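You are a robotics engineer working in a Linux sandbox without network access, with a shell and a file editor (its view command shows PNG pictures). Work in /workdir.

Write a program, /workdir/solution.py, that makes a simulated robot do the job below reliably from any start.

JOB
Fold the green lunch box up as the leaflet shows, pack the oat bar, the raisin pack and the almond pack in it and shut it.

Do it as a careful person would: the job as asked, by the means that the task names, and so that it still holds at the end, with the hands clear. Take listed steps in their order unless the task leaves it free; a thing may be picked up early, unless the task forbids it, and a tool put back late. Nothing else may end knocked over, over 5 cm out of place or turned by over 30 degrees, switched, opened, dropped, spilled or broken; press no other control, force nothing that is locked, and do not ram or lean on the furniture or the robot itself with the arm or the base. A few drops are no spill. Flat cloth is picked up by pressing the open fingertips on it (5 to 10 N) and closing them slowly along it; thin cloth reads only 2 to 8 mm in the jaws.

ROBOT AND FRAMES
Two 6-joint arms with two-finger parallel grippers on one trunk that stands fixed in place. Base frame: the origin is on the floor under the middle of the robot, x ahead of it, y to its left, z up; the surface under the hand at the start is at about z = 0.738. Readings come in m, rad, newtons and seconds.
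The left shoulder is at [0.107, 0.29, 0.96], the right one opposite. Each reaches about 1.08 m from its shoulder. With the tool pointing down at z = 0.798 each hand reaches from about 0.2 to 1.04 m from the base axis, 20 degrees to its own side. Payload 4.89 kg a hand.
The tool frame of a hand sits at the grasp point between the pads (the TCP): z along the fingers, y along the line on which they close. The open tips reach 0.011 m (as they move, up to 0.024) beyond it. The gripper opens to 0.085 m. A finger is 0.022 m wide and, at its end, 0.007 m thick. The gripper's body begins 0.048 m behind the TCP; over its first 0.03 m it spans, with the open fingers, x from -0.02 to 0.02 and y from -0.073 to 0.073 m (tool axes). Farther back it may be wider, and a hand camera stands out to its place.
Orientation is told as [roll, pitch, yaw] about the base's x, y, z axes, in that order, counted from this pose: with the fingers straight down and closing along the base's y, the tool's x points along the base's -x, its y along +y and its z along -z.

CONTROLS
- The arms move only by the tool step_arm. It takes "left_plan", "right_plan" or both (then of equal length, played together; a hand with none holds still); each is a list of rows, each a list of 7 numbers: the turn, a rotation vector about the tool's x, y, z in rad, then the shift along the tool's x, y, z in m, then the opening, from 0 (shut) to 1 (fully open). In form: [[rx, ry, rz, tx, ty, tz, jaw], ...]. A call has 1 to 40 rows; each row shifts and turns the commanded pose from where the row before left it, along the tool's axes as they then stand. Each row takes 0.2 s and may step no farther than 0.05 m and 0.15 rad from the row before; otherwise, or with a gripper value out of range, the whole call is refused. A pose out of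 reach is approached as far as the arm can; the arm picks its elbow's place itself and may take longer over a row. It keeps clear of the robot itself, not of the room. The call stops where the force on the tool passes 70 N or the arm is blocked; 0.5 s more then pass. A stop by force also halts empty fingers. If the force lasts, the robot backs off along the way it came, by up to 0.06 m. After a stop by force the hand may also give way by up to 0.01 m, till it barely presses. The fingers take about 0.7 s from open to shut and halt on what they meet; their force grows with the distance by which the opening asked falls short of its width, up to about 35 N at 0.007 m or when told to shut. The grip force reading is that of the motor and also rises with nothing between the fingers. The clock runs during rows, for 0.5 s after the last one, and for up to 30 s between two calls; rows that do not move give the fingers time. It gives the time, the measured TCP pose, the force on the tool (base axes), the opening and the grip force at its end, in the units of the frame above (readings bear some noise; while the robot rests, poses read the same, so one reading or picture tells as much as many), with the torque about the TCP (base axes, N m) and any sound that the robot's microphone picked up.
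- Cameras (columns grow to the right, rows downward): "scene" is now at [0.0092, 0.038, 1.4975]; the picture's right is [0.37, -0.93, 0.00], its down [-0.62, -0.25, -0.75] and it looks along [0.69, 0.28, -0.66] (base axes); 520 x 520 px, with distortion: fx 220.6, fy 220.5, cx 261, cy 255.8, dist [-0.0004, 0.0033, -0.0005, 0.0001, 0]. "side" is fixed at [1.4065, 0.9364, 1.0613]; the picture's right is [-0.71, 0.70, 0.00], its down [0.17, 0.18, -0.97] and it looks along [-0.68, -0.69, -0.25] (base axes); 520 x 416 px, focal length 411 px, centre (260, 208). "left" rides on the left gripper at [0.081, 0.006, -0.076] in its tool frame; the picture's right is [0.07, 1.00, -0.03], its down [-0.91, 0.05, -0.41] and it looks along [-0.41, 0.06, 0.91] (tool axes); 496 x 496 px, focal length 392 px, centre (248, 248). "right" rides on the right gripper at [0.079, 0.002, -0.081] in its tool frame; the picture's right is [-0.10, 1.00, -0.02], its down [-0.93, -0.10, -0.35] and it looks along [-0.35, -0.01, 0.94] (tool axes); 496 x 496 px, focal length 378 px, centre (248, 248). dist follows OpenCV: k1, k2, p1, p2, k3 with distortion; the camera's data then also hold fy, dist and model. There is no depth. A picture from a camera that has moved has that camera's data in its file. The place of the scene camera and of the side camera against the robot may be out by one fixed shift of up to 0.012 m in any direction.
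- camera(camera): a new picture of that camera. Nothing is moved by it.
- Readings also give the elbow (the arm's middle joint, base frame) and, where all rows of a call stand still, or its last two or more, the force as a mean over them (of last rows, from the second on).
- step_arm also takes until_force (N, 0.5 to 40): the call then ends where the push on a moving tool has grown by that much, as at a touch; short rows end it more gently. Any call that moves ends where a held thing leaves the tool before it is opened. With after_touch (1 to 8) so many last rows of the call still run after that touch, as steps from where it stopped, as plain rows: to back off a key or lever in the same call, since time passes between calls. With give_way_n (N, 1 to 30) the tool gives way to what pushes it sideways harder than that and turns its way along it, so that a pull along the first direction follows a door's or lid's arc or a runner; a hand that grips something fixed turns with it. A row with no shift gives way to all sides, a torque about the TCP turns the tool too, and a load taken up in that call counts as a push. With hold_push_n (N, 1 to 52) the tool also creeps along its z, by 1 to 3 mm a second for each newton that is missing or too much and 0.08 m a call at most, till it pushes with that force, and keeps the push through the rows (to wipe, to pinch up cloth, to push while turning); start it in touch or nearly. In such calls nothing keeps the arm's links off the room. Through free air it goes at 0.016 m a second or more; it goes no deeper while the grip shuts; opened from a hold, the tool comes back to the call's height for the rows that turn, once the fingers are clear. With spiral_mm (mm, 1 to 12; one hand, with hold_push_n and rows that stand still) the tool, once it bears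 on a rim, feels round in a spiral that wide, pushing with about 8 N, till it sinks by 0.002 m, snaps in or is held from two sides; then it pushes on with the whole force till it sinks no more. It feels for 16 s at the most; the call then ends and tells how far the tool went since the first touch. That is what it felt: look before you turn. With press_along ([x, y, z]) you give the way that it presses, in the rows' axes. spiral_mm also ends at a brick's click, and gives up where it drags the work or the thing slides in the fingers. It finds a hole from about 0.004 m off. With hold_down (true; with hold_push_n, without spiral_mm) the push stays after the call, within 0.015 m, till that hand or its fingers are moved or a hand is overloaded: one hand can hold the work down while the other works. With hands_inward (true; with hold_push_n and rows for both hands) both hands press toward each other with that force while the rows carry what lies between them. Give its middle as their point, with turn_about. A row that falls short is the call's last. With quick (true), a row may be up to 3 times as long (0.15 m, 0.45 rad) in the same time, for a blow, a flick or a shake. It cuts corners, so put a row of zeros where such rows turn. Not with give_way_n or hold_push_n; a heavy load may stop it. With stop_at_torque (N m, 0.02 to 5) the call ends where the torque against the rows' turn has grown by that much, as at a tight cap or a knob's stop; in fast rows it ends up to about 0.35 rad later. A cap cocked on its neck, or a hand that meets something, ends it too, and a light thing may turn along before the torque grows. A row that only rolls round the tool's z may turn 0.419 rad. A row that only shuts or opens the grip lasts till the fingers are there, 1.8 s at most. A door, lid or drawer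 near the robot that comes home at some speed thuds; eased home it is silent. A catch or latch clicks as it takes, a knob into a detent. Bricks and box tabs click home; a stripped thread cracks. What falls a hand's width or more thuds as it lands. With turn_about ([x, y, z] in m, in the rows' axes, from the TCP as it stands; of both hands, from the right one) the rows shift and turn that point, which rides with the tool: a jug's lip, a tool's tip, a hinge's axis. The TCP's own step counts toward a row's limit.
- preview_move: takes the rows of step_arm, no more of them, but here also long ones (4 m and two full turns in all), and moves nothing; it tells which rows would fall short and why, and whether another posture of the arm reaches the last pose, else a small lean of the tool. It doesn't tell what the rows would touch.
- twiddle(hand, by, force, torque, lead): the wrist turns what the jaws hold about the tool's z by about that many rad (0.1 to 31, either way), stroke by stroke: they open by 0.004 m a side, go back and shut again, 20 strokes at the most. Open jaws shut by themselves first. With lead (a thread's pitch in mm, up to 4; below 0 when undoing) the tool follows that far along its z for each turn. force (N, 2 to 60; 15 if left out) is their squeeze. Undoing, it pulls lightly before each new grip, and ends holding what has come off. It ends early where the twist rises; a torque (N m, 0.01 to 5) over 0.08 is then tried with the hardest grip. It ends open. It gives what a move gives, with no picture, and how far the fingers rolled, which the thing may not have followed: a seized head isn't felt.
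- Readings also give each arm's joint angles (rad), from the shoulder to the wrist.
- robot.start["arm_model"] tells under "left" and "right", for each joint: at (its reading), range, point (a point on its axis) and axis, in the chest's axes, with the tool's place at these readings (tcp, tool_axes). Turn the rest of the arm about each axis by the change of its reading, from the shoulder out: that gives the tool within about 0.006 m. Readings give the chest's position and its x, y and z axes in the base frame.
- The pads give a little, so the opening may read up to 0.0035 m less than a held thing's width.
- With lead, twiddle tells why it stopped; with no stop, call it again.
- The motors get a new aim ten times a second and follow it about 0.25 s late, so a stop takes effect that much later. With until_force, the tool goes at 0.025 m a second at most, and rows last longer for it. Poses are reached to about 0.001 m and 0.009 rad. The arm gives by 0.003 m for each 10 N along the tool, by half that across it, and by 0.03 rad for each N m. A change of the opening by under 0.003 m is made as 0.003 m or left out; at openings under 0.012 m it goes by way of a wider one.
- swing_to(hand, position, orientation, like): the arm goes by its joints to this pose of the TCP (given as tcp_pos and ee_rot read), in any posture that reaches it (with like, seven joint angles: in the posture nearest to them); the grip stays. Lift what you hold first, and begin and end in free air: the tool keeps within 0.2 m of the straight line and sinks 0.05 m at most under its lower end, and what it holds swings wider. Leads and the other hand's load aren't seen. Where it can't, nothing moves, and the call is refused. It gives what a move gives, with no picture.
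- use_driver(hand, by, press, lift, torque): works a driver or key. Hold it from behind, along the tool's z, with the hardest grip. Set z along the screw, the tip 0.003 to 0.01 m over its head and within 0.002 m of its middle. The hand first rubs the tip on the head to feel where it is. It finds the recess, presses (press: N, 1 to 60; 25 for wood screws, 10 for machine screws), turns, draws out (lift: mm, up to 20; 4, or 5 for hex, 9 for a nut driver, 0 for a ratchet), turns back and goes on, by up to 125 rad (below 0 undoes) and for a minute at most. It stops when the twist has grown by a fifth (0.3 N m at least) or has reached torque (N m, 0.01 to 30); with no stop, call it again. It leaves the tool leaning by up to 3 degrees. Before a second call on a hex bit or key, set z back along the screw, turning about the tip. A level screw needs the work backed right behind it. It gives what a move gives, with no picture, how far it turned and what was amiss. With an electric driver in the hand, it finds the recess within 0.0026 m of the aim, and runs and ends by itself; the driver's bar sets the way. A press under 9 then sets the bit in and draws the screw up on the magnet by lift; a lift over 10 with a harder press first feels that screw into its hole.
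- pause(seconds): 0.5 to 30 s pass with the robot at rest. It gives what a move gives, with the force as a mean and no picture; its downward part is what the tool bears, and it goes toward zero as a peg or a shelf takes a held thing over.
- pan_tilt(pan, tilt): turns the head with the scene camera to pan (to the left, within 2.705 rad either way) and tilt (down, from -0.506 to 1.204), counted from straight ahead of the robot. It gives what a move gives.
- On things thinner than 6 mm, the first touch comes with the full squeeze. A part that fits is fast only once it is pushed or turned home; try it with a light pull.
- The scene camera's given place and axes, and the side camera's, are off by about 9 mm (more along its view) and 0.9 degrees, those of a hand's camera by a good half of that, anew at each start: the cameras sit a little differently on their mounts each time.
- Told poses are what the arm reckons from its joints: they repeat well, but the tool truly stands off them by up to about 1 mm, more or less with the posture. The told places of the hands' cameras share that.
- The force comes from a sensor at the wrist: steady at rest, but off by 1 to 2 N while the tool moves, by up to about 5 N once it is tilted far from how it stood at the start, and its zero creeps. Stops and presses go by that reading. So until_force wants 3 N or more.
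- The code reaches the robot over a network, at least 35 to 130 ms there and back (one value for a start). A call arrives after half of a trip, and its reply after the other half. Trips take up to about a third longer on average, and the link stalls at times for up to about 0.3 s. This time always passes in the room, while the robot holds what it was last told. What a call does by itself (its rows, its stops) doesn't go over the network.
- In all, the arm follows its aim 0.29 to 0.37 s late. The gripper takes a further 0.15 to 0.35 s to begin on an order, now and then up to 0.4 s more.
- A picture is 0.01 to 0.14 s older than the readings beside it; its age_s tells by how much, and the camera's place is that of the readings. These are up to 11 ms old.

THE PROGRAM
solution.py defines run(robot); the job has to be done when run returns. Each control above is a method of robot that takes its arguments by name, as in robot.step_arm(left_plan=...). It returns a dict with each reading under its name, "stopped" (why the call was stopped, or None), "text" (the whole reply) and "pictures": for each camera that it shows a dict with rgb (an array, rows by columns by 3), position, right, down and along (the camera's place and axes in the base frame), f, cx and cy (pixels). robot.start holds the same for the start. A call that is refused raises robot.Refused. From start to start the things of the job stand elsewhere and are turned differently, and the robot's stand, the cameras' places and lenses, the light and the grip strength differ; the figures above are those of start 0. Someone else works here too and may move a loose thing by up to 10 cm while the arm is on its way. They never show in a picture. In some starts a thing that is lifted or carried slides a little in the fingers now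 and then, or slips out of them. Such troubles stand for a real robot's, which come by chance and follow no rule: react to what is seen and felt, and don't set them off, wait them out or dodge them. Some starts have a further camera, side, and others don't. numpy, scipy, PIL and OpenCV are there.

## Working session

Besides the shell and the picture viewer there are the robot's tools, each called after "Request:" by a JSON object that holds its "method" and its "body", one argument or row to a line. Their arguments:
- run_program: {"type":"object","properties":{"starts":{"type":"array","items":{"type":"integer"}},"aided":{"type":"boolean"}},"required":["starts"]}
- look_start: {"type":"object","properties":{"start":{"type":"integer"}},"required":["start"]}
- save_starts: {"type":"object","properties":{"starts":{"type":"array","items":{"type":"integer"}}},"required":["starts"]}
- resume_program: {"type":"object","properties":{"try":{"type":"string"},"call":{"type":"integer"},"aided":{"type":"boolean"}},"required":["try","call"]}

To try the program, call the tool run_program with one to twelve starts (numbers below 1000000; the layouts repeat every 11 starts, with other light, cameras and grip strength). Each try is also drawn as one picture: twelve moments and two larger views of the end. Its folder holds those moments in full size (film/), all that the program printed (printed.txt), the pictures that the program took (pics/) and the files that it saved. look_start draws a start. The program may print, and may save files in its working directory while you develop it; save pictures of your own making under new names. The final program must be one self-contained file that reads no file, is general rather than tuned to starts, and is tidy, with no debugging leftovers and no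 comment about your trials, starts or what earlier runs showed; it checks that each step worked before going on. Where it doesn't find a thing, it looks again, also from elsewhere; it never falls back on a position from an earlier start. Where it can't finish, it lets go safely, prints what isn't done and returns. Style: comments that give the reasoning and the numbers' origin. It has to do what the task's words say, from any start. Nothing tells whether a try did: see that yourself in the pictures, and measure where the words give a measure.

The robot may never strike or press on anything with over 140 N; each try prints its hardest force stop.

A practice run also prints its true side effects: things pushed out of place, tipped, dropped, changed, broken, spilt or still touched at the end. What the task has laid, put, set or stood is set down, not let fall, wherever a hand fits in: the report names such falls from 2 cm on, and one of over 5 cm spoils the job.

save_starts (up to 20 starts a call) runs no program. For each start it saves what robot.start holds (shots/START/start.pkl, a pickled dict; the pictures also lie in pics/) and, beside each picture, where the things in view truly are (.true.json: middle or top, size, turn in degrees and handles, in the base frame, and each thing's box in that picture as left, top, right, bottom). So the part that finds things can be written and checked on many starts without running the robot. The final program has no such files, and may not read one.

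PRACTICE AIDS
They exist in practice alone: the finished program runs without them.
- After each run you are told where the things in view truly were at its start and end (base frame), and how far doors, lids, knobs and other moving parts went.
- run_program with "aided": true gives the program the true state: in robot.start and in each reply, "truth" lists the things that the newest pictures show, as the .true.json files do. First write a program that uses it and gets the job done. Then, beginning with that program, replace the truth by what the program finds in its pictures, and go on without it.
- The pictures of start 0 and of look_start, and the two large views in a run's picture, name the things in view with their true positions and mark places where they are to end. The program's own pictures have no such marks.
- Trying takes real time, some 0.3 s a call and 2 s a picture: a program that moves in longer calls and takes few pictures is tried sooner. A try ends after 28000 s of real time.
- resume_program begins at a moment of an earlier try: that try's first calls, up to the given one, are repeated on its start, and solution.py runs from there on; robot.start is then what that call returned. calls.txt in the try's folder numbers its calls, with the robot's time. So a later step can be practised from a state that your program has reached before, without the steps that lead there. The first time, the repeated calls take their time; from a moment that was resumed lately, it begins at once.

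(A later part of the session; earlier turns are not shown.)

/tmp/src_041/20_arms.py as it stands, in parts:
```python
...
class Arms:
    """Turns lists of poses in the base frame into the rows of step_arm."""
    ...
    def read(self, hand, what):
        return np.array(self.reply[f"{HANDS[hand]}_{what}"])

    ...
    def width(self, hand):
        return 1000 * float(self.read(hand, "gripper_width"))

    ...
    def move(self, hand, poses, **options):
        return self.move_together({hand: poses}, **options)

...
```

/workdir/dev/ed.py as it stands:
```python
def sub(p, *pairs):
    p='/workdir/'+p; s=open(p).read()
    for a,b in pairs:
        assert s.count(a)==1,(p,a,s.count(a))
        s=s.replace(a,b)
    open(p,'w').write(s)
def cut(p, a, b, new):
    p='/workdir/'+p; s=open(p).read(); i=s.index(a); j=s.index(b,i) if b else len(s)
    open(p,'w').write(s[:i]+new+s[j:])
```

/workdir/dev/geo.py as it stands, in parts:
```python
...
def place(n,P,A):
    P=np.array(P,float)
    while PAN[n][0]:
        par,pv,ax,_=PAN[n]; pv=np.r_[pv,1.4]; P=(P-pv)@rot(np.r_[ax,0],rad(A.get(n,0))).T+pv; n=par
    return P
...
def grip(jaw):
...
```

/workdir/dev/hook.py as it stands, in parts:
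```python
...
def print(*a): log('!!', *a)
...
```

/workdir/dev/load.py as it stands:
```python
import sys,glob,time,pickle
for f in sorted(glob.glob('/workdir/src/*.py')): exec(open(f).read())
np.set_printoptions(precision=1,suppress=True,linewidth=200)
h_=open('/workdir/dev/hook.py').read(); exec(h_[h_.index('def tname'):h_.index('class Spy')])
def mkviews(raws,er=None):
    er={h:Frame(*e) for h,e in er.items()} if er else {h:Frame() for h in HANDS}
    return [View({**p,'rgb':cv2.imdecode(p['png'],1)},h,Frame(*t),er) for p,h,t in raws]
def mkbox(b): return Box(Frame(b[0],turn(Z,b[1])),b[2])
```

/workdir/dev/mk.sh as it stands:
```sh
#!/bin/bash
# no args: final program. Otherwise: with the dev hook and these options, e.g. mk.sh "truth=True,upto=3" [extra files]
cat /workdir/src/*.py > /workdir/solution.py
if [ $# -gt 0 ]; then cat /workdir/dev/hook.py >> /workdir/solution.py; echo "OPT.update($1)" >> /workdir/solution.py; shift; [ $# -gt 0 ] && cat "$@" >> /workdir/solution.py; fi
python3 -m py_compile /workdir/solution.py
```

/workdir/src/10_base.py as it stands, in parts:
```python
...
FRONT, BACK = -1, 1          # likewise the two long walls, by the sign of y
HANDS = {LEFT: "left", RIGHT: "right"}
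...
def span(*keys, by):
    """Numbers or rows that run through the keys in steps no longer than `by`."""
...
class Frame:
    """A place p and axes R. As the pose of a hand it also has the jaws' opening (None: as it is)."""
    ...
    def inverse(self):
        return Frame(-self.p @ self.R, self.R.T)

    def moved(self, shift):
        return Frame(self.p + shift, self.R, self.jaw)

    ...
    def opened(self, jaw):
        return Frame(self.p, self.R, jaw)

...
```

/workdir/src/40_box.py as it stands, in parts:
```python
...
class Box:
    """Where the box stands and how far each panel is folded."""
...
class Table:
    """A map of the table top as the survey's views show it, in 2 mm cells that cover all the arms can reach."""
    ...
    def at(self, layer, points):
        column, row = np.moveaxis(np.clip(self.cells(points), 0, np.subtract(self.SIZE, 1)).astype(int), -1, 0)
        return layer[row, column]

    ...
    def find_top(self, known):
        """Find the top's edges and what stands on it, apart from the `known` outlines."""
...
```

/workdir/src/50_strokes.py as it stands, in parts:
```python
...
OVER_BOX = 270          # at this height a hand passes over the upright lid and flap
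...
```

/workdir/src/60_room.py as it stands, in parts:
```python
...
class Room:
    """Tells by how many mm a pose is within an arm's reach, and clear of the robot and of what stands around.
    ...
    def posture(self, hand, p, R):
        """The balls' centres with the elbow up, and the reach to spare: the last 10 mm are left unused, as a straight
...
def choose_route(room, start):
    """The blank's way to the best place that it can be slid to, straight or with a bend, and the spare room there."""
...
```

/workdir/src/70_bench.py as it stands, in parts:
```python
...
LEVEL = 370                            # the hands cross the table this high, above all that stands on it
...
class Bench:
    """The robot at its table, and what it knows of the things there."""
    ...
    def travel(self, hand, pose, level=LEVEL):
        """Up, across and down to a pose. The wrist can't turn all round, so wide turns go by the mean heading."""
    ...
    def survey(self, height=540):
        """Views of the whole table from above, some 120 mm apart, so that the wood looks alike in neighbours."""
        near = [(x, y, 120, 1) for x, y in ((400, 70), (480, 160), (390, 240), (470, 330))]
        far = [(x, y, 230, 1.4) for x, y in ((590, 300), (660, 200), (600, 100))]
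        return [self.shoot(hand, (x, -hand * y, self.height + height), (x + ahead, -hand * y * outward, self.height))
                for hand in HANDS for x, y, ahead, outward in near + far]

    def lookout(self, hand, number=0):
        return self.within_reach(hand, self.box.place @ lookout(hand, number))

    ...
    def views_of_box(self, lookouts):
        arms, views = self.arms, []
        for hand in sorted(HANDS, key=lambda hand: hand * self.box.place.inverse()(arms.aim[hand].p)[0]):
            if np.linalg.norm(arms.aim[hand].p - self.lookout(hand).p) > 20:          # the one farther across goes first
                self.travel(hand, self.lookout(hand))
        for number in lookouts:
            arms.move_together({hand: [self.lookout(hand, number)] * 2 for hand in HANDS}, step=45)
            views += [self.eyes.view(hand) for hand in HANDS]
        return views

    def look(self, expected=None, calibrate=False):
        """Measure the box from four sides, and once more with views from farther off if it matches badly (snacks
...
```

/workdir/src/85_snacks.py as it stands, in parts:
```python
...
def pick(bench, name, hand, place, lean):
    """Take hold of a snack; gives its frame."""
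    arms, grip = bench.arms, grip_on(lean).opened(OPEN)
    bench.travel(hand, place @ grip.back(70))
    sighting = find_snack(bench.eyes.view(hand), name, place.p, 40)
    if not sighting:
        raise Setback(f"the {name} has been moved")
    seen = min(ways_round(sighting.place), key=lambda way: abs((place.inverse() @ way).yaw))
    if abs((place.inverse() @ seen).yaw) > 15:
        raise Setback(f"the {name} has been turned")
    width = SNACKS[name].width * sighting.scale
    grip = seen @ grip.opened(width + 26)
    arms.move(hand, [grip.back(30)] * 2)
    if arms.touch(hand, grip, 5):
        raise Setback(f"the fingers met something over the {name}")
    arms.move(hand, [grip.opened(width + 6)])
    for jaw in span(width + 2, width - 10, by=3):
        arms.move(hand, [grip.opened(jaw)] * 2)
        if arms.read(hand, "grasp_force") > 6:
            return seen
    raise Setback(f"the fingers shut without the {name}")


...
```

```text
truly, at the start (base frame, m): green lunch box middle [0.783, 0.165, 0.736], turned -157.0 degrees; oat bar middle [1.022, 0.145, 0.743], turned 20.0 degrees; green lunch box inside top [0.784, 0.162, 0.738], turned -157.0 degrees; raisin pack middle [0.553, 0.0, 0.742], turned 170.0 degrees; almond pack middle [1.034, 0.311, 0.743], turned -87.0 degrees; green lunch box right front ear middle [0.65, 0.197, 0.736], turned to 0.0 degrees (shut 90.0, open 0.0); green lunch box front wall middle [0.752, 0.24, 0.736], turned to -0.0 degrees (shut 90.0, open 0.0); green lunch box right outer wall middle [0.674, 0.12, 0.736], turned to 0.0 degrees (shut 90.0, open 0.0); green lunch box right wall top middle [0.645, 0.108, 0.736], turned to -0.0 degrees (shut 90.0, open 0.0); green lunch box right inner wall middle [0.617, 0.096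, 0.736], turned to -0.0 degrees (shut 90.0, open 0.0); green lunch box left front ear middle [0.855, 0.282, 0.736], turned to 0.0 degrees (shut 90.0, open 0.0); green lunch box right lid wing middle [0.753, -0.023, 0.736], turned to 0.0 degrees (shut 90.0, open 0.0); green lunch box right back ear middle [0.711, 0.049, 0.736], turned to -0.0 degrees (shut 90.0, open 0.0); green lunch box left outer wall middle [0.892, 0.211, 0.736], turned to 0.0 degrees (shut 90.0, open 0.0); green lunch box back wall middle [0.814, 0.09, 0.736], turned to -0.0 degrees (shut 90.0, open 0.0); green lunch box left wall top middle [0.921, 0.223, 0.736], turned to -0.0 degrees (shut 90.0, open 0.0)
truly, at the end (base frame, m): green lunch box middle [0.561, -0.047, 0.736], turned -109.0 degrees; oat bar middle [0.562, -0.05, 0.762], turned -79.0 degrees; green lunch box inside top [0.565, -0.049, 0.738], turned -109.0 degrees; raisin pack middle [0.555, -0.078, 0.745], turned 162.0 degrees; almond pack middle [0.574, -0.014, 0.746], turned -19.0 degrees; green lunch box right wall top middle [0.533, -0.13, 0.791], turned to 89.0 degrees (shut 90.0, open 0.0); green lunch box right outer wall middle [0.532, -0.134, 0.764], turned to 89.5 degrees (shut 90.0, open 0.0); green lunch box right front ear middle [0.504, -0.121, 0.763], turned to 89.5 degrees (shut 90.0, open 0.0); green lunch box right lid wing middle [0.537, -0.121, 0.769], turned to 95.4 degrees (shut 90.0, open 0.0); green lunch box right inner wall middle [0.534, -0.127, 0.765], turned to 90.3 degrees (shut 90.0, open 0.0); green lunch box right back ear middle [0.561, -0.14, 0.762], turned to 89.5 degrees (shut 90.0, open 0.0)
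truly, parts that move: green lunch box right front ear turns from 90 (shut) to 0 (open) degrees: 0 at the start, -12.9 to 145.1 on the way, 89.5 at the end; green lunch box front wall turns from 90 (shut) to 0 (open) degrees: -0 at the start, -0 to 140.9 on the way, 89.2 at the end; green lunch box right outer wall turns from 90 (shut) to 0 (open) degrees: 0 at the start, 0 to 90.5 on the way, 89.5 at the end; green lunch box right wall top turns from 90 (shut) to 0 (open) degrees: -0 at the start, -0 to 99.1 on the way, 89 at the end; green lunch box right inner wall turns from 90 (shut) to 0 (open) degrees: -0 at the start, -0 to 109.3 on the way, 90.3 at the end; green lunch box left front ear turns from 90 (shut) to 0 (open) degrees: 0 at the start, -12.9 to 141.4 on the way, 89.5 at the end; green lunch box right lid wing turns from 90 (shut) to 0 (open) degrees: 0 at the start, 0 to 172 on the way, 95.4 at the end; green lunch box right back ear turns from 90 (shut) to 0 (open) degrees: -0 at the start, -25.7 to 142.2 on the way, 89.5 at the end

start 10: the program ran to its end; ended at 1521 s after 582 calls; force stops 0; side effects: none; picture: runs/054_start10/film.png
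truly, at the start (base frame, m): green lunch box middle [0.734, 0.398, 0.741], turned -106.0 degrees; oat bar middle [0.905, 0.584, 0.747], turned 79.0 degrees; green lunch box inside top [0.738, 0.397, 0.742], turned -106.0 degrees; raisin pack middle [1.114, 0.498, 0.747], turned 68.0 degrees; almond pack middle [0.585, 0.069, 0.747], turned -93.0 degrees; green lunch box right inner wall middle [0.685, 0.225, 0.741], turned to -0.0 degrees (shut 90.0, open 0.0); green lunch box right wall top middle [0.693, 0.254, 0.741], turned to -0.0 degrees (shut 90.0, open 0.0); green lunch box front wall middle [0.656, 0.42, 0.74], turned to -0.0 degrees (shut 90.0, open 0.0); green lunch box right front ear middle [0.627, 0.313, 0.741], turned to 0.0 degrees (shut 90.0, open 0.0); green lunch box right outer wall middle [0.702, 0.284, 0.741], turned to 0.0 degrees (shut 90.0, open 0.0); green lunch box left front ear middle [0.688, 0.526, 0.74], turned to 0.0 degrees (shut 90.0, open 0.0); green lunch box right back ear middle [0.781, 0.269, 0.741], turned to -0.0 degrees (shut 90.0, open 0.0)
truly, at the end (base frame, m): green lunch box middle [0.525, 0.002, 0.74], turned -79.0 degrees; oat bar middle [0.528, -0.004, 0.765], turned 131.0 degrees; green lunch box inside top [0.529, 0.003, 0.742], turned -79.0 degrees; raisin pack middle [0.521, 0.036, 0.75], turned 11.0 degrees; almond pack middle [0.536, -0.03, 0.75], turned -169.0 degrees; green lunch box left wall top middle [0.509, 0.088, 0.795], turned to 91.2 degrees (shut 90.0, open 0.0); green lunch box right wall top middle [0.542, -0.084, 0.796], turned to 89.2 degrees (shut 90.0, open 0.0); green lunch box left outer wall middle [0.508, 0.092, 0.768], turned to 89.5 degrees (shut 90.0, open 0.0); green lunch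 box left front ear middle [0.478, 0.082, 0.767], turned to 89.5 degrees (shut 90.0, open 0.0); green lunch box right front ear middle [0.511, -0.09, 0.767], turned to 89.5 degrees (shut 90.0, open 0.0); green lunch box left inner wall middle [0.509, 0.085, 0.768], turned to 88.1 degrees (shut 90.0, open 0.0); green lunch box left lid wing middle [0.511, 0.079, 0.773], turned to 94.8 degrees (shut 90.0, open 0.0); green lunch box left back ear middle [0.538, 0.094, 0.766], turned to 89.5 degrees (shut 90.0, open 0.0); green lunch box right outer wall middle [0.542, -0.087, 0.768], turned to 89.5 degrees (shut 90.0, open 0.0)
truly, parts that move: green lunch box right inner wall turns from 90 (shut) to 0 (open) degrees: -0 at the start, -0 to 109.3 on the way, 90.1 at the end; green lunch box right wall top turns from 90 (shut) to 0 (open) degrees: -0 at the start, -0 to 98.8 on the way, 89.2 at the end; green lunch box front wall turns from 90 (shut) to 0 (open) degrees: -0 at the start, -0 to 140.9 on the way, 89.2 at the end; green lunch box right front ear turns from 90 (shut) to 0 (open) degrees: 0 at the start, -12.8 to 149.7 on the way, 89.5 at the end; green lunch box right outer wall turns from 90 (shut) to 0 (open) degrees: 0 at the start, 0 to 90.4 on the way, 89.5 at the end; green lunch box left front ear turns from 90 (shut) to 0 (open) degrees: 0 at the start, -12.8 to 145.9 on the way, 89.5 at the end; green lunch box right back ear turns from 90 (shut) to 0 (open) degrees: -0 at the start, -21.5 to 138.4 on the way, 89.5 at the end; green lunch box back wall turns from 90 (shut) to 0 (open) degrees: -0 at the start, -0 to 145.4 on the way, 91.3 at the end
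```

```bash
cd /workdir && cp -r src src_054 && python3 dev/sum.py
```

```text
== 054_start0 place 2 35 [540. -24. 737.2] -100 pickR14 56rai(432,425,16;138) [mv5,1,-0] 108alm(-664,334,16;5) 111rai(219,157,16;91) 114oat(-496,480,16;21) [fw0] [fw23] [fw84] [tf21] [bw61 l0] [bw86] [mv1,6,0 err1:-0,5,1] [bw68 lfe90 lbe88] [rfe90 rbe87] [lwt-1 liw21] [low35] [rwt6/2 riw17] [row34] [bw84 low90 lwt92/74 liw92/105] cc [low91 lwt82/94 liw86] [row90 rwt97/76 riw92/103] cc [row90 rwt94 riw94/86] [llw94] [rlw96] [tf65] [l-13] 510alm(-693,259,16;11) 
!! pack the almond pack: the fingers missed the almond pack
 516alm(-743,256,16;10) 523alm(-618,190,16;10) pickL10 538alm(-33,5,19;89) 549rai(202,172,16;97) pickR7 564rai(31,4,19;89) 575oat(-541,422,16;27) 582oat(-497,258,16;34) pickL30 
!! pack the oat bar: it slipped out of the fingers
 594oat(-498,259,16;34) pickL13 611oat(3,0,35;30) [q0.83] [l91 tf90] 
end 644 calls 1644.1 s; real 1706 cpu 115
== 054_start1 place 2 36 [528. 0. 736.6] -80 pickL20 53alm(509,156,16;-14) 118alm(-48,-194,16;-88) 120rai(-415,514,16;-11) 122oat(-640,460,16;-163) [fw20] [fw84] [tf12] [tf25] [bw60 l1] [bw87] [bw70 lfe91 lbe88] [rfe91 rbe88] [lwt-1 liw22] [low35] [rwt8/2 riw14/19] [row36] [bw86 low90 lwt90/76 liw90/103] cc [low90 lwt86/93 liw94/86] [row90 rwt93/77 riw88/102] cc [row90 rwt96 riw93/86] [llw95] [rlw96] [tf66] [l-15] 519alm(-41,-200,16;-86) pickL11 534alm(-36,3,19;-90) 545rai(-433,496,16;-8) 552rai(-439,432,16;-8) pickL14 569rai(31,-1,19;-90) 580oat(-655,433,16;-161) pickL13 596oat(8,4,35;-150)tilt1 [q0.82] [l91 tf88] 
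end 630 calls 1631.7 s; real 1733 cpu 122
== 054_start2 place 3 29 [ 540. -192. 732.9] -70 pickR6 51alm(-391,178,16;6) pickR8 64oat(-354,352,16;6) 121alm(-61,-203,16;89) 123rai(311,409,16;-72) 125oat(-227,-143,16;89) [fw22] [fw84] [tf20] [bw60 l1] [bw88] [bw68 lfe91 lbe88] [rfe91 rbe89] [lwt4 liw17] [low37] [rwt8/3 riw11/18] [row36] [bw86 low90 lwt90/77 liw89/102] cc [low90 lwt92 liw94/87] [row91 rwt94/77 riw93/102] cc [row91 rwt95 riw92/86] [llw94] 
>> 457 ['left hand out of reach, approached as far as the arm can: row 5 (row 5: the arm would meet the other arm; shor']
!! Giving up, as the arm stopped: out of reach. Not done: fold the lid's wings and flap, pack the snacks, shut the lid.
end 459 calls 1204.8 s; real 1380 cpu 97
== 054_start3 place 3 15 [ 516. -216. 735.5] -70 pickR11 53rai(-446,330,16;-157) pickL14 69oat(-228,387,16;-157) [mv-9,1,0] 127alm(359,506,16;71) 130rai(-295,-92,16;-90) 132oat(-260,128,16;-90) [fw22] [fw84] [tf20] [bw61 l-1] [bw85] [mv0,6,1 err1:0,6,1] [bw67 lfe90 lbe88] [rfe91 rbe87] [lwt5/1 liw16/21] [low35] [rwt6 riw13] [row35] [bw85 low90 lwt89/74 liw92/105] cc [low90 lwt94 liw84] [row90 rwt97/77 riw93/102] cc [row90 rwt93 riw88] [llw95] 
>> 464 ['left hand out of reach, approached as far as the arm can: row 4 (row 4: the arm would meet the other arm; shor']
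!! Giving up, as the arm stopped: out of reach. Not done: fold the lid's wings and flap, pack the snacks, shut the lid.
end 466 calls 1199.4 s; real 1326 cpu 83
== 054_start4 place 2 24 [540. 60. 737.] -120 pickL7 53alm(-277,-58,16;-70) pickR8 68oat(414,427,16;111) 107alm(-651,79,16;-91) 109rai(-651,286,16;124) 112oat(181,275,16;88) [fw23] [fw85] [tf24] [bw60 l0] [bw87] [bw68 lfe90 lbe89] [rfe91 rbe86] [lwt6/16 liw13/2] [low36] [rwt2 riw19] [row36] [bw88 low90 lwt96/78 liw91/102] cc [low90 lwt95 liw92/86] [row90 rwt94/77 riw93/102] cc [row90 rwt94 riw94/87] [llw94] [rlw96] [tf67] [l-14 tf57] 487alm(-656,45,16;-89) pickL14 502alm(-31,5,19;-90) 513rai(-664,253,16;126) 520rai(-555,113,16;127) pickL7 535rai(31,2,19;90) 546oat(167,278,16;91) pickR8 563oat(-11,4,35;150)tilt2 [q0.83] [l91 tf88] 
end 596 calls 1596.2 s; real 1620 cpu 103
== 054_start5 place 2 25 [576. 0. 735.9] -110 pickL7 53alm(-119,-208,16;-43) 99alm(-564,46,16;-89) 101rai(-504,342,16;132) 103oat(-625,210,16;-145) [fw23] [fw84] [tf16] [tf24] [bw60 l1] [bw88] [bw69 lfe91 lbe88] [rfe90 rbe87] [lwt4 liw17] [low35] [rwt8/2 riw14/20] [row37] [bw86 low90 lwt92/76 liw94/103] cc [low90 lwt85/94 liw85] [row90 rwt90/77 riw89/102] cc [row90 rwt91 riw91/86] [llw95] [rlw97] [tf67] [l-14] 500alm(-570,32,16;-87) pickL9 515alm(-31,7,19;-90) 526rai(-517,331,16;133) 533rai(-466,174,16;133) pickL14 551rai(32,5,19;90) 562oat(-635,196,16;-144) 569oat(-583,132,16;-148) pickL7 585oat(9,9,19;-150) [q0.86] [l91 tf90] 
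end 618 calls 1625.7 s; real 1713 cpu 109
== 054_start6 place 2 35 [552. 0. 735.1] -110 pickR12 55oat(408,298,16;93) 98alm(-664,167,16;-16) 100rai(-510,427,16;76) 103oat(74,364,16;89) [fw22] [fw85] [tf14] [tf24] [mv5,1,1 err1:6,1,1] [bw60 l0] [bw86] [bw66 lfe91 lbe88] [rfe91 rbe87] [lwt0 liw20] [low37] [rwt6/2 riw13/18] [row37] [bw86 low90 lwt87/76 liw89/103] cc [low90 lwt89/95 liw91/86] [row90 rwt90/77 riw90/102] cc [row90 rwt92 riw94/87] [llw96] [rlw97] [tf65] [l-14 tf55] 499alm(-672,160,16;-16) pickL19 514alm(-33,4,19;-89) 525rai(-518,421,16;77) 532rai(-465,250,16;76) pickL11 548rai(34,3,19;91) 559oat(66,360,16;89) pickR19 576oat(-10,3,35;150)tilt1 [q0.82] [l90 tf88] 
end 609 calls 1596.7 s; real 1666 cpu 111
== 054_start7 place 2 17 [564. -48. 746.9] -100 pickR12 54rai(595,130,16;-78) [q0.72 mv116,-29,-0 err2:-12,9,-5] [q0.66 mv93,-23,-14 err2:-33,20,-18] [mv-5,1,-0] 95alm(-497,437,16;86) 98rai(239,150,16;-92) 101oat(-574,384,16;112) [fw23] [fw83] [tf21] [bw61 l0] [bw87] [bw67 lfe91 lbe89] [rfe91 rbe87] [lwt0/5 liw21/16] [low35] [rwt5/1 riw15/20] [row36] [bw86 low89 lwt86/76 liw92/103] cc [low89 lwt93 liw86] [row90 rwt92/76 riw92/102] cc [row91 rwt91 riw94/87] [llw97] [rlw96] [tf69] [l-14 tf57] 476alm(-510,413,16;88) 483alm(-472,272,16;89) pickL9 499alm(-36,1,19;90) 510rai(236,154,16;-90) pickR10 525rai(29,4,19;-89) 536oat(-585,360,16;114) pickL6 553oat(7,3,35;30)tilt2 [q0.84] [l91 tf90] 
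end 586 calls 1565.7 s; real 1627 cpu 104
== 054_start8 place 2 24 [528. 108. 731.4] -110 pickR9 55oat(451,288,16;123) [mv-2,9,-0] 97alm(-621,128,16;0) 99rai(-482,372,16;91) 102oat(227,129,16;90) [fw22] [fw84] [tf22] [bw60 l0] [bw87] [bw70 lfe90 lbe88] [rfe90 rbe87] [lwt6 liw15] [low36] [rwt5/1 riw16/20] [row35] [bw87 low89 lwt97/78 liw88/101] cc [low90 lwt87/94 liw90/86] [row90 rwt90/77 riw86/102] cc [row90 rwt96 riw91/87] [llw96] [rlw97] [tf66] [l-14] 477alm(-629,118,16;1) pickL18 492alm(-33,6,19;-90) 503rai(-495,364,16;92) pickL17 
!! pack the raisin pack: it slipped out of the fingers
 514rai(-195,-25,16;90) pickL14 528rai(32,3,19;90) 539oat(219,134,16;91) pickR22 557oat(-12,5,35;150) [q0.84] [l91 tf87] 
end 590 calls 1537.9 s; real 1587 cpu 103
== 054_start9 place 2 36 [564. -48. 734.9] -105 pickR7 54rai(510,84,16;-37) 97alm(-476,365,16;18) 100rai(108,-190,16;-90) 103oat(-312,398,16;125) [fw22] [fw84] [tf21] [bw61 l0] [bw87] [mv2,7,1 err1:0,5,1] [bw69 lfe91 lbe89] [rfe91 rbe88] [lwt5/15 liw15/3] [low31] [rwt6/1 riw18/22] [row34/38] [bw86 low89 lwt95/78 liw93/102] cc [low90 lwt94 liw92/86] [row90 rwt93/78 riw93/101] cc [row90 rwt92 riw94/86] [llw93] [rlw97] [tf66] [l-14] 478alm(-492,332,16;22) 485alm(-498,208,16;21) pickL9 501alm(-36,0,19;90) 512rai(126,-187,16;-86) pickR9 526rai(31,4,19;-89) 537oat(-331,374,16;129) 544oat(-332,237,16;129) pickL12 562oat(3,1,35;30)tilt1 [q0.84] [l93 tf90] 
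end 595 calls 1611.2 s; real 1666 cpu 112
== 054_start10 place 2 35 [528. 0. 738.8] -80 pickR12 55alm(569,146,16;-64) [q0.54 mv70,-44,-26 err2:-55,33,-34] 94alm(233,152,16;-91) 97rai(-372,674,16;147) 99oat(-496,486,16;158) [fw22] [fw84] [tf17/21] [bw61 l0] [bw85] [bw70 lfe90 lbe88] [rfe90 rbe88] [lwt10/1 liw11/21] [low35] [rwt6 riw18] [row35] [bw85 low90 lwt88/75 liw93/104] cc [low90 lwt91 liw95/87] [row90 rwt100/77 riw94/102] cc [row90 rwt92 riw96/86] [llw95] [rlw96] [tf66] [l-14 tf57] 474alm(230,152,16;-91) pickR13 489alm(34,3,19;-90) 500rai(-376,671,16;147) 507rai(-357,501,16;146) pickL9 522rai(-35,1,19;89) 533oat(-501,482,16;158) pickL6 549oat(6,1,35;-151) [q0.82] [l92 tf90] 
end 582 calls 1521.2 s; real 1596 cpu 112
```

```bash
cd /workdir && sed -n '440,460p' runs/054_start2/calls.txt | cut -c1-260; tail -5 runs/054_start2/log.txt
```

```text
440 1153.7 s step_arm
441 1153.7 s camera
442 1153.8 s camera
443 1156.5 s step_arm
444 1156.5 s camera
445 1156.6 s camera
446 1163.1 s step_arm
447 1163.1 s camera
448 1165.8 s step_arm
449 1168.7 s step_arm
450 1168.7 s camera
451 1173.4 s step_arm
452 1180.7 s step_arm
453 1182.2 s pause
454 1187.5 s step_arm
455 1191.9 s step_arm
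456 1194.6 s step_arm
457 1196.3 s step_arm
458 1200.7 s step_arm
459 1204.8 s step_arm
427 fit4 q0.95 mv 0,-0,-0 err -0,1,0 rbe=97/90 row=91/90 rwt=95/95 riw=92/86
445 fit4 q0.95 mv -2,1,-0 err -1,1,0 llw=94/93
   >> 457 ['left hand out of reach, approached as far as the arm can: row 5 (row 5: the arm would meet the other arm; shor']
!! Giving up, as the arm stopped: out of reach. Not done: fold the lid's wings and flap, pack the snacks, shut the lid.
end 459 calls 1204.8 s; real 1380 cpu 97
```

View /workdir/runs/054_start9/film.png

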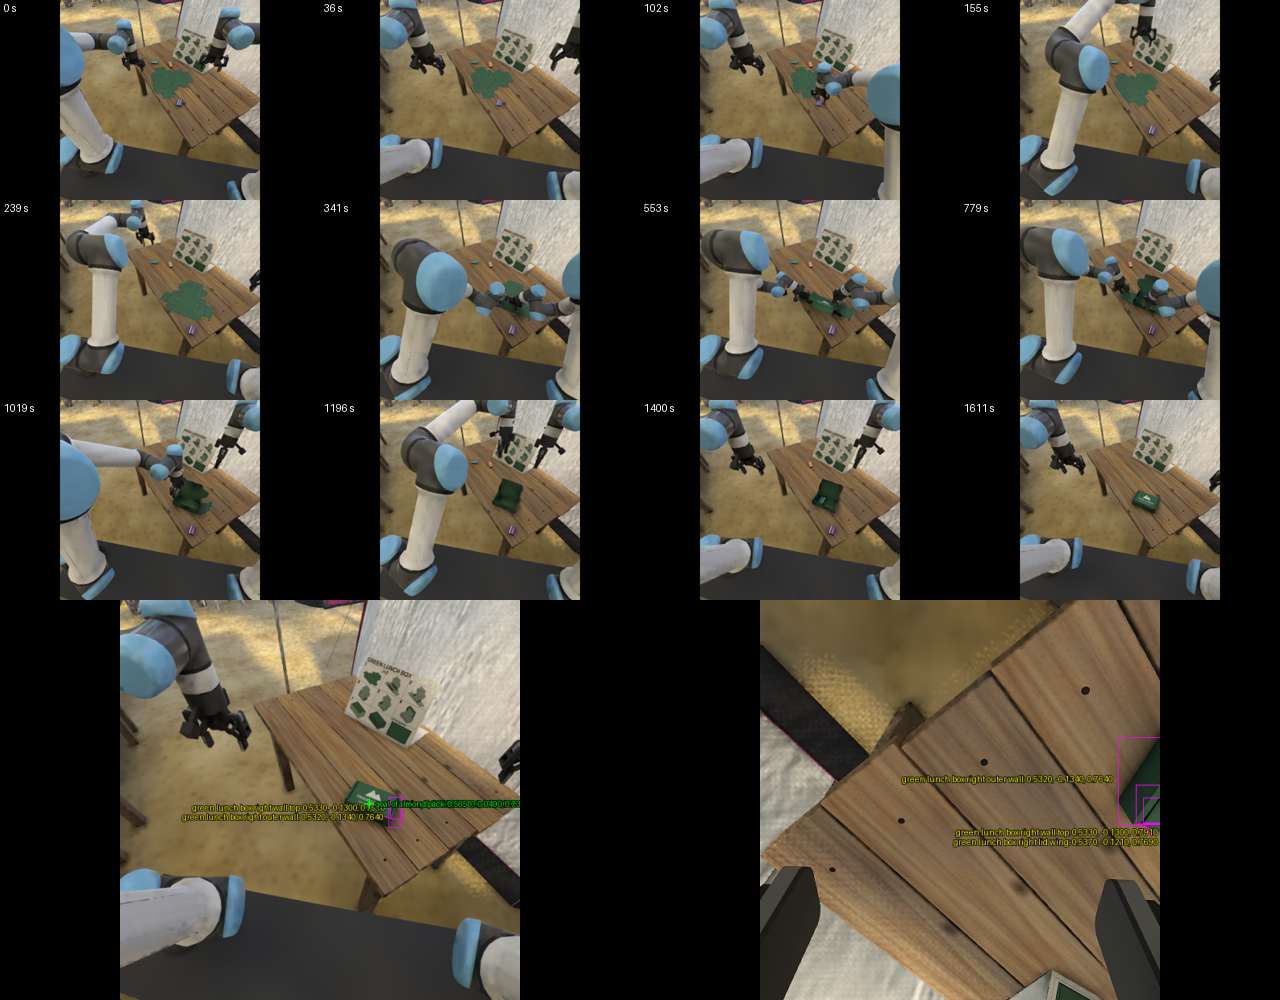

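```bash
cd /workdir && cat > dev/dry.py <<'E'
# dry run of the folding with the ball model: least margins per call site
exec(open('/workdir/dev/load.py').read()); import traceback
class Fake:
    def __getattr__(s,k): return lambda **kw: dict(text='click click',stopped=None,**{n+'_force':[0,0,0] for n in HANDS.values()})
def dry(room,place):
    global fit_box
    b=Bench.__new__(Bench); a=b.arms=Arms.__new__(Arms); a.robot=Fake(); a.clicks=0; b.room=room; b.height=place.p[2]; b.box=Box(place); b.locked=set()
    a.aim={h:b.lookout(h) for h in HANDS}; a.pose=lambda h:a.aim[h]; a.touch=lambda h,p,force=3:(a.move(h,[p.moved(6*Z)]),a.aim[h])[1]
    b.eyes=Fake(); b.eyes.view=lambda h:None; b.check_place=lambda h:None
    fit_box=lambda v,box,l,e,c:(Box(box.place,{**box.angles,**(e or {})}),1)
    R=[]
    def row(h,p):
        st=[f.name for f in traceback.extract_stack() if f.name not in('<module>','dry','row','<listcomp>','<dictcomp>','move','move_together','step','__enter__','__exit__','hop','views_of_box')]
        a.aim[h]=p; R.append((HANDS[h][0]+':'+'>'.join(st),h,p,a.aim[-h]))
    a.row=row
    b.look(calibrate=True)
    for w in (fold_long_walls,fold_ears,raise_sides,roll_sides,fold_lid,shut_lid):
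        if w is roll_sides: b.box.angles['wall',BACK]=68
        w(b)
    o={}; r=room.RADII; tb=room.table
    for k,h,p,q in R:
        B,re=room.posture(h,p.p,p.R); O=room.posture(-h,q.p,q.R)[0]; G=np.linalg.norm(B[:,None]-O,axis=-1)-r[:,None]-r; G[:5,:5]=99
        for n,v in(('reach',re+10),('obs',(np.hypot(tb.at(tb.to_obstacle,B),(B[:,2]-place.p[2]-350).clip(0))-r).min()),('plate',(np.hypot((B[:,0]-160).clip(0),(B[:,2]-812).clip(0))-r).min()),('arm',G.min())):
            o[n,k]=min(o.get((n,k),99),v)
    return o
for f in sys.argv[2:]:
    c='/tmp/room_'+f.split('/')[-1]+'.pkl'; D=pickle.load(open(f+'/survey.pkl','rb')); room=Room(D['start']); tb=room.table=Table([],D['height'])
    if not glob.glob(c):
        tb=room.table=Table(mkviews(D['views']),D['height']); tb.find_top(D['known']); g=choose_route(room,mkbox(D['box']).place)[0][-1]; pickle.dump((tb.to_edge,tb.to_obstacle,g.p,g.R),open(c,'wb'))
    tb.to_edge,tb.to_obstacle,*g=pickle.load(open(c,'rb')); g=Frame(*g)
    o=dry(room,g); print(f.split('_')[-1],g.p[:2],round(g.yaw),' | '.join('%s %d %s'%(k[0],v,k[1]) for k,v in sorted(o.items(),key=lambda e:e[1])[:7] if v<float(sys.argv[1])))
E
time python3 dev/dry.py 15 runs/054_start{0,1,2,3,4,5,6,7,8,9,10}
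```

```text
start0 [540. -24.] -100 
start1 [528.   0.] -80 
start2 [ 540. -192.] -70 arm -11 l:fold_lid>look>travel
start3 [ 516. -216.] -70 arm -19 l:fold_lid>look>travel
start4 [540.  60.] -120 arm 0 r:fold_lid>look>travel
start5 [576.   0.] -110 
start6 [552.   0.] -110 
start7 [564. -48.] -100 
start8 [528. 108.] -110 
start9 [564. -48.] -105 
start10 [528.   0.] -80 
real	2m20.966s
user	2m19.031s
sys	0m3.041s
```

```bash
cd /workdir && python3 - <<'E'
exec(open('/workdir/dev/ed.py').read())
sub('src/70_bench.py',("""        for hand in sorted(HANDS, key=lambda hand: hand * self.box.place.inverse()(arms.aim[hand].p)[0]):
            if np.linalg.norm(arms.aim[hand].p - self.lookout(hand).p) > 20:          # the one farther across goes first
                self.travel(hand, self.lookout(hand))
""","""        # The hand that is farther across leaves first. One at the box stays low, under the other arm's elbow.
        for hand in sorted(HANDS, key=lambda hand: hand * self.box.place.inverse()(arms.aim[hand].p)[0]):
            way = self.lookout(hand).p - arms.aim[hand].p
            if np.linalg.norm(way) > 20:
                self.travel(hand, self.lookout(hand), OVER_BOX if np.linalg.norm(way[:2]) < 240 else LEVEL)
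"""))
E
time python3 dev/dry.py 25 runs/054_start{0,1,2,3,4,5,6,7,8,9,10}
```

```text
start0 [540. -24.] -100 
start1 [528.   0.] -80 
start2 [ 540. -192.] -70 
start3 [ 516. -216.] -70 
start4 [540.  60.] -120 reach 16 l:look
start5 [576.   0.] -110 reach 15 l:look | reach 18 l:fold_lid>bend_wing>play>travel | reach 21 l:fold_ears>bend>play>travel
start6 [552.   0.] -110 reach 17 l:look
start7 [564. -48.] -100 reach 15 l:look
start8 [528. 108.] -110 
start9 [564. -48.] -105 reach 17 l:look
start10 [528.   0.] -80 
real	0m19.912s
user	0m19.943s
sys	0m0.097s
```

```bash
cd /workdir && grep -n -E "^(5[0-9][0-9]|6[0-9][0-9]) (alm|rai|oat|pick)|!!|>>.*(thud|stopped)" runs/054_start0/log.txt | cut -c1-150; echo; grep -E "^(49[0-9]|5[0-3][0-9]) (alm|rai|oat|pick)|!!|>>.*(thud|stopped)" runs/054_start8/log.txt | cut -c1-150; echo; grep -h pick runs/054_start*/log.txt | awk '{print $5,$7,$9,$11}' | tr '\n' ';'; echo; head -12 runs/054_start7/log.txt | cut -c1-150;  head -8 runs/054_start10/log.txt | cut -c1-150
```

```text
32:510 alm box -693,259,16 yaw 11 s0.96 q0.96 err -0,0 tilt 0
33:!! pack the almond pack: the fingers missed the almond pack
34:516 alm box -743,256,16 yaw 10 s0.96 q0.93 err -0,-0 tilt 0
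35:523 alm box -618,190,16 yaw 10 s0.96 q0.95 err -0,1 tilt 0
36:531 pick left jaw 37.6 w 40.4 F 10 [0.068, 0.041, 0.015]
37:538 alm box -33,5,19 yaw 89 s0.96 q0.96 err 1,-1 tilt 0
39:549 rai box 202,172,16 yaw 97 s0.98 q0.96 err -0,0 tilt 0
40:557 pick right jaw 35.6 w 38.0 F 7 [0.056, 0.038, 0.015]
41:564 rai box 31,4,19 yaw 89 s0.98 q0.93 err 1,-0 tilt 0
43:575 oat box -541,422,16 yaw 27 s1.05 q0.96 err 1,0 tilt 0
44:582 oat box -497,258,16 yaw 34 s1.06 q0.96 err 2,0 tilt 0
45:590 pick left jaw 33.8 w 33.6 F 30 [0.094, 0.036, 0.016]
46:!! pack the oat bar: it slipped out of the fingers
47:594 oat box -498,259,16 yaw 34 s1.04 q0.96 err 1,-0 tilt 0
48:603 pick left jaw 31.0 w 34.0 F 13 [0.094, 0.036, 0.016]
49:611 oat box 3,0,35 yaw 30 s1.04 q0.94 err 1,-0 tilt 0

492 alm box -33,6,19 yaw -90 s0.99 q0.95 err 0,0 tilt 0
503 rai box -495,364,16 yaw 92 s1.03 q0.96 err -0,1 tilt 0
511 pick left jaw 37.5 w 40.4 F 17 [0.06, 0.041, 0.015]
!! pack the raisin pack: it slipped out of the fingers
514 rai box -195,-25,16 yaw 90 s1.05 q0.98 err 1,1 tilt 0
522 pick left jaw 37.9 w 40.8 F 14 [0.06, 0.041, 0.015]
528 rai box 32,3,19 yaw 90 s1.04 q0.96 err -0,2 tilt 0
539 oat box 219,134,16 yaw 91 s0.99 q0.89 err 1,1 tilt 0

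33.9 38.0 14 0.038,;37.6 40.4 10 0.041,;35.6 38.0 7 0.038,;33.8 33.6 30 0.036,;31.0 34.0 13 0.036,;41.3 44.6 20 0.045,;41.0 43.2 11 0.045,;36.7 39.2 14 0.04,;28.8 31.7 13 0.032,;39.7 44.0 12 0.045,;39.4 44.0 13 0.045,;35.7 38.8 9 0.039,;31.5 33.5 6 0.035,;35.9 38.4 6 0.039,;28.7 31.6 8 0.032,;40.7 42.4 11 0.043,;28.9 31.2 14 0.032,;36.9 39.3 7 0.04,;32.8 35.3 8 0.036,;35.2 38.9 14 0.04,;37.0 38.9 7 0.039,;32.8 34.7 8 0.036,;36.9 38.8 7 0.039,;36.1 38.8 9 0.039,;33.1 37.2 14 0.038,;29.0 30.8 7 0.031,;31.8 34.4 12 0.037,;39.2 43.6 19 0.044,;38.2 40.9 11 0.041,;29.7 34.4 19 0.037,;33.1 37.2 12 0.038,;41.1 44.8 9 0.045,;33.7 37.2 10 0.038,;30.5 32.9 6 0.034,;29.7 31.6 9 0.032,;38.1 41.6 18 0.042,;37.5 40.4 17 0.041,;37.9 40.8 14 0.041,;27.1 30.8 22 0.032,;36.7 39.9 7 0.04,;38.4 41.4 9 0.042,;36.2 39.9 9 0.04,;26.9 31.2 12 0.032,;
place 2 17 [564.  -48.  746.9] -100 ear:58,46 side:58,58 roll:58,58 wing:58,58 flap:-69,19 back:-65,22 push:-34,58 front:58,58 lid:58,58 tuck:58,58 lo
49 pick right jaw 33.1 w 37.2 F 12 [0.055, 0.038, 0.015]
54 rai box 595,130,16 yaw -78 s0.95 q0.98 err 0,3 tilt 0
70 fit2 q0.72 mv 116,-29,-0 err -12,9,-5 
78 fit2 q0.66 mv 93,-23,-14 err -33,20,-18 
92 fit8 q0.98 mv -5,1,-0 err -0,0,0 
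95 alm box -497,437,16 yaw 86 s1.09 q0.96 err 2,1 tilt 0
98 rai box 239,150,16 yaw -92 s0.96 q0.98 err 1,0 tilt 0
101 oat box -574,384,16 yaw 112 s1.01 q0.97 err 1,1 tilt 0
109 fit4 q0.98 mv -0,0,0 err -0,0,0 
130 fit4 q0.98 mv 0,0,-1 err -0,1,0 fw=23/23
151 fit4 q0.98 mv 0,1,-2 err -1,0,-0 fw=83/83
place 2 35 [528.    0.  738.8] -80 ear:58,45 side:58,58 roll:58,58 wing:58,58 flap:35,-13 back:38,-10 push:58,19 front:58,58 lid:58,58 tuck:58,58 look
49 pick right jaw 39.7 w 44.0 F 12 [0.075, 0.045, 0.015]
55 alm box 569,146,16 yaw -64 s1.05 q0.95 err -2,6 tilt 0
77 fit2 q0.54 mv 70,-44,-26 err -55,33,-34 
91 fit8 q0.98 mv 1,2,-0 err 1,0,0 
94 alm box 233,152,16 yaw -91 s1.06 q0.94 err -0,-1 tilt 0
97 rai box -372,674,16 yaw 147 s0.98 q0.94 err 1,-0 tilt 0
99 oat box -496,486,16 yaw 158 s1.04 q0.95 err 1,-0 tilt 0
```

```bash
cd /workdir && cat > /tmp/t.py <<'E'
exec(open('/workdir/dev/load.py').read())
for s in range(11):
    D=pickle.load(open(f'runs/054_start{s}/fits.pkl','rb')); o=[]
    for d in D:
        if len(d['views'])==2:
            e=mkbox(d['box']).place.inverse()@mkbox(d['true']).place
            o.append('%d(%.0f,%.0f,%.0f q%.2f)'%(d['n'],*e.p[:2],e.yaw,d['q']))
    print(s,' '.join(o))
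E
python3 /tmp/t.py
```

```text
0 40(4,3,-0 q0.98) 65(102,37,11 q0.97) 65(9,-2,-1 q0.97) 73(107,18,11 q0.97) 73(8,-5,-1 q0.97) 81(110,1,12 q0.97) 81(8,-6,-1 q0.97) 91(109,-15,12 q0.97) 91(7,-6,-0 q0.97)
1 40(-1,4,0 q0.98) 61(80,55,15 q0.98) 61(-3,-4,-3 q0.98) 69(74,28,12 q0.98) 69(1,-3,-2 q0.98) 77(79,14,13 q0.98) 77(-0,-4,-3 q0.98) 85(82,-1,14 q0.98) 85(-3,-5,-3 q0.98) 93(89,-15,17 q0.98) 93(-4,-6,-5 q0.98) 101(15,11,4 q0.98) 101(5,4,-2 q0.98)
2 39(-2,-1,1 q0.95) 72(-55,26,-14 q0.95) 72(-4,0,6 q0.95) 80(-64,3,-23 q0.95) 80(-3,-9,4 q0.95) 88(-63,6,-20 q0.95) 88(-2,-12,2 q0.95) 96(-64,-8,-21 q0.95) 96(2,-12,5 q0.95) 104(-4,5,-5 q0.95) 104(0,-2,1 q0.95)
3 39(-3,9,-0 q0.98) 78(-70,23,-14 q0.98) 78(-8,8,2 q0.98) 86(-74,1,-16 q0.98) 86(-8,2,2 q0.98) 94(-76,4,-14 q0.98) 94(-8,-2,3 q0.98) 102(-77,-11,-20 q0.98) 102(-6,-5,2 q0.98) 125(3,4,-4 q0.98) 125(-0,1,-0 q0.98)
4 40(-4,-2,-0 q0.99) 76(116,31,7 q0.99) 76(3,-8,0 q0.99) 83(121,19,8 q0.99) 83(3,-8,1 q0.99) 90(121,10,7 q0.99) 90(2,-8,1 q0.99)
5 40(-3,3,0 q0.98) 60(100,51,14 q0.99) 60(2,-4,-1 q0.99) 67(113,29,15 q0.99) 67(4,-5,-1 q0.99) 74(59,6,8 q0.98) 74(1,-0,-1 q0.98) 82(63,1,8 q0.98) 82(2,-1,-2 q0.99)
6 40(-1,-2,-1 q0.96) 64(169,-42,2 q0.85) 64(-4,-11,1 q0.97) 72(87,-25,1 q0.96) 72(-3,-10,1 q0.96) 81(94,-17,-0 q0.96) 81(-2,-6,1 q0.96)
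7 40(-2,-1,-0 q0.98) 63(131,-28,5 q0.85) 63(1,-7,1 q0.98) 70(129,-37,5 q0.72) 70(1,-7,1 q0.98) 78(127,-41,4 q0.66) 78(2,-5,2 q0.98)
8 40(-8,8,0 q0.98) 64(106,18,10 q0.98) 64(-2,-3,-0 q0.98) 72(108,3,11 q0.98) 72(-2,-2,1 q0.98) 80(112,-8,11 q0.98) 80(-1,-1,1 q0.98)
9 40(2,4,1 q0.98) 63(101,42,18 q0.98) 63(10,1,1 q0.98) 71(110,9,17 q0.98) 71(11,-5,-0 q0.98) 80(107,-16,19 q0.99) 80(9,-8,1 q0.99)
10 40(-1,1,-0 q0.99) 63(144,-34,10 q0.68) 63(3,-7,2 q0.99) 70(138,-55,9 q0.67) 70(3,-8,2 q0.99) 77(129,-69,8 q0.54) 77(1,-7,1 q0.99)
```

```bash
cd /workdir && python3 - <<'E'
exec(open('/workdir/dev/ed.py').read())
sub('src/85_snacks.py',("""    for jaw in span(width + 2, width - 10, by=3):
        arms.move(hand, [grip.opened(jaw)] * 2)
        if arms.read(hand, "grasp_force") > 6:
""","""    for jaw in span(width + 2, width - 10, by=3):          # by the jaws' smallest step, to squeeze the food least
        arms.move(hand, [grip.opened(jaw)] * 3)
        if arms.read(hand, "grasp_force") > 6 and arms.width(hand) > jaw + 1.5:
"""))
E
dev/mk.sh "truth=False"
```

```text
(no output)
```

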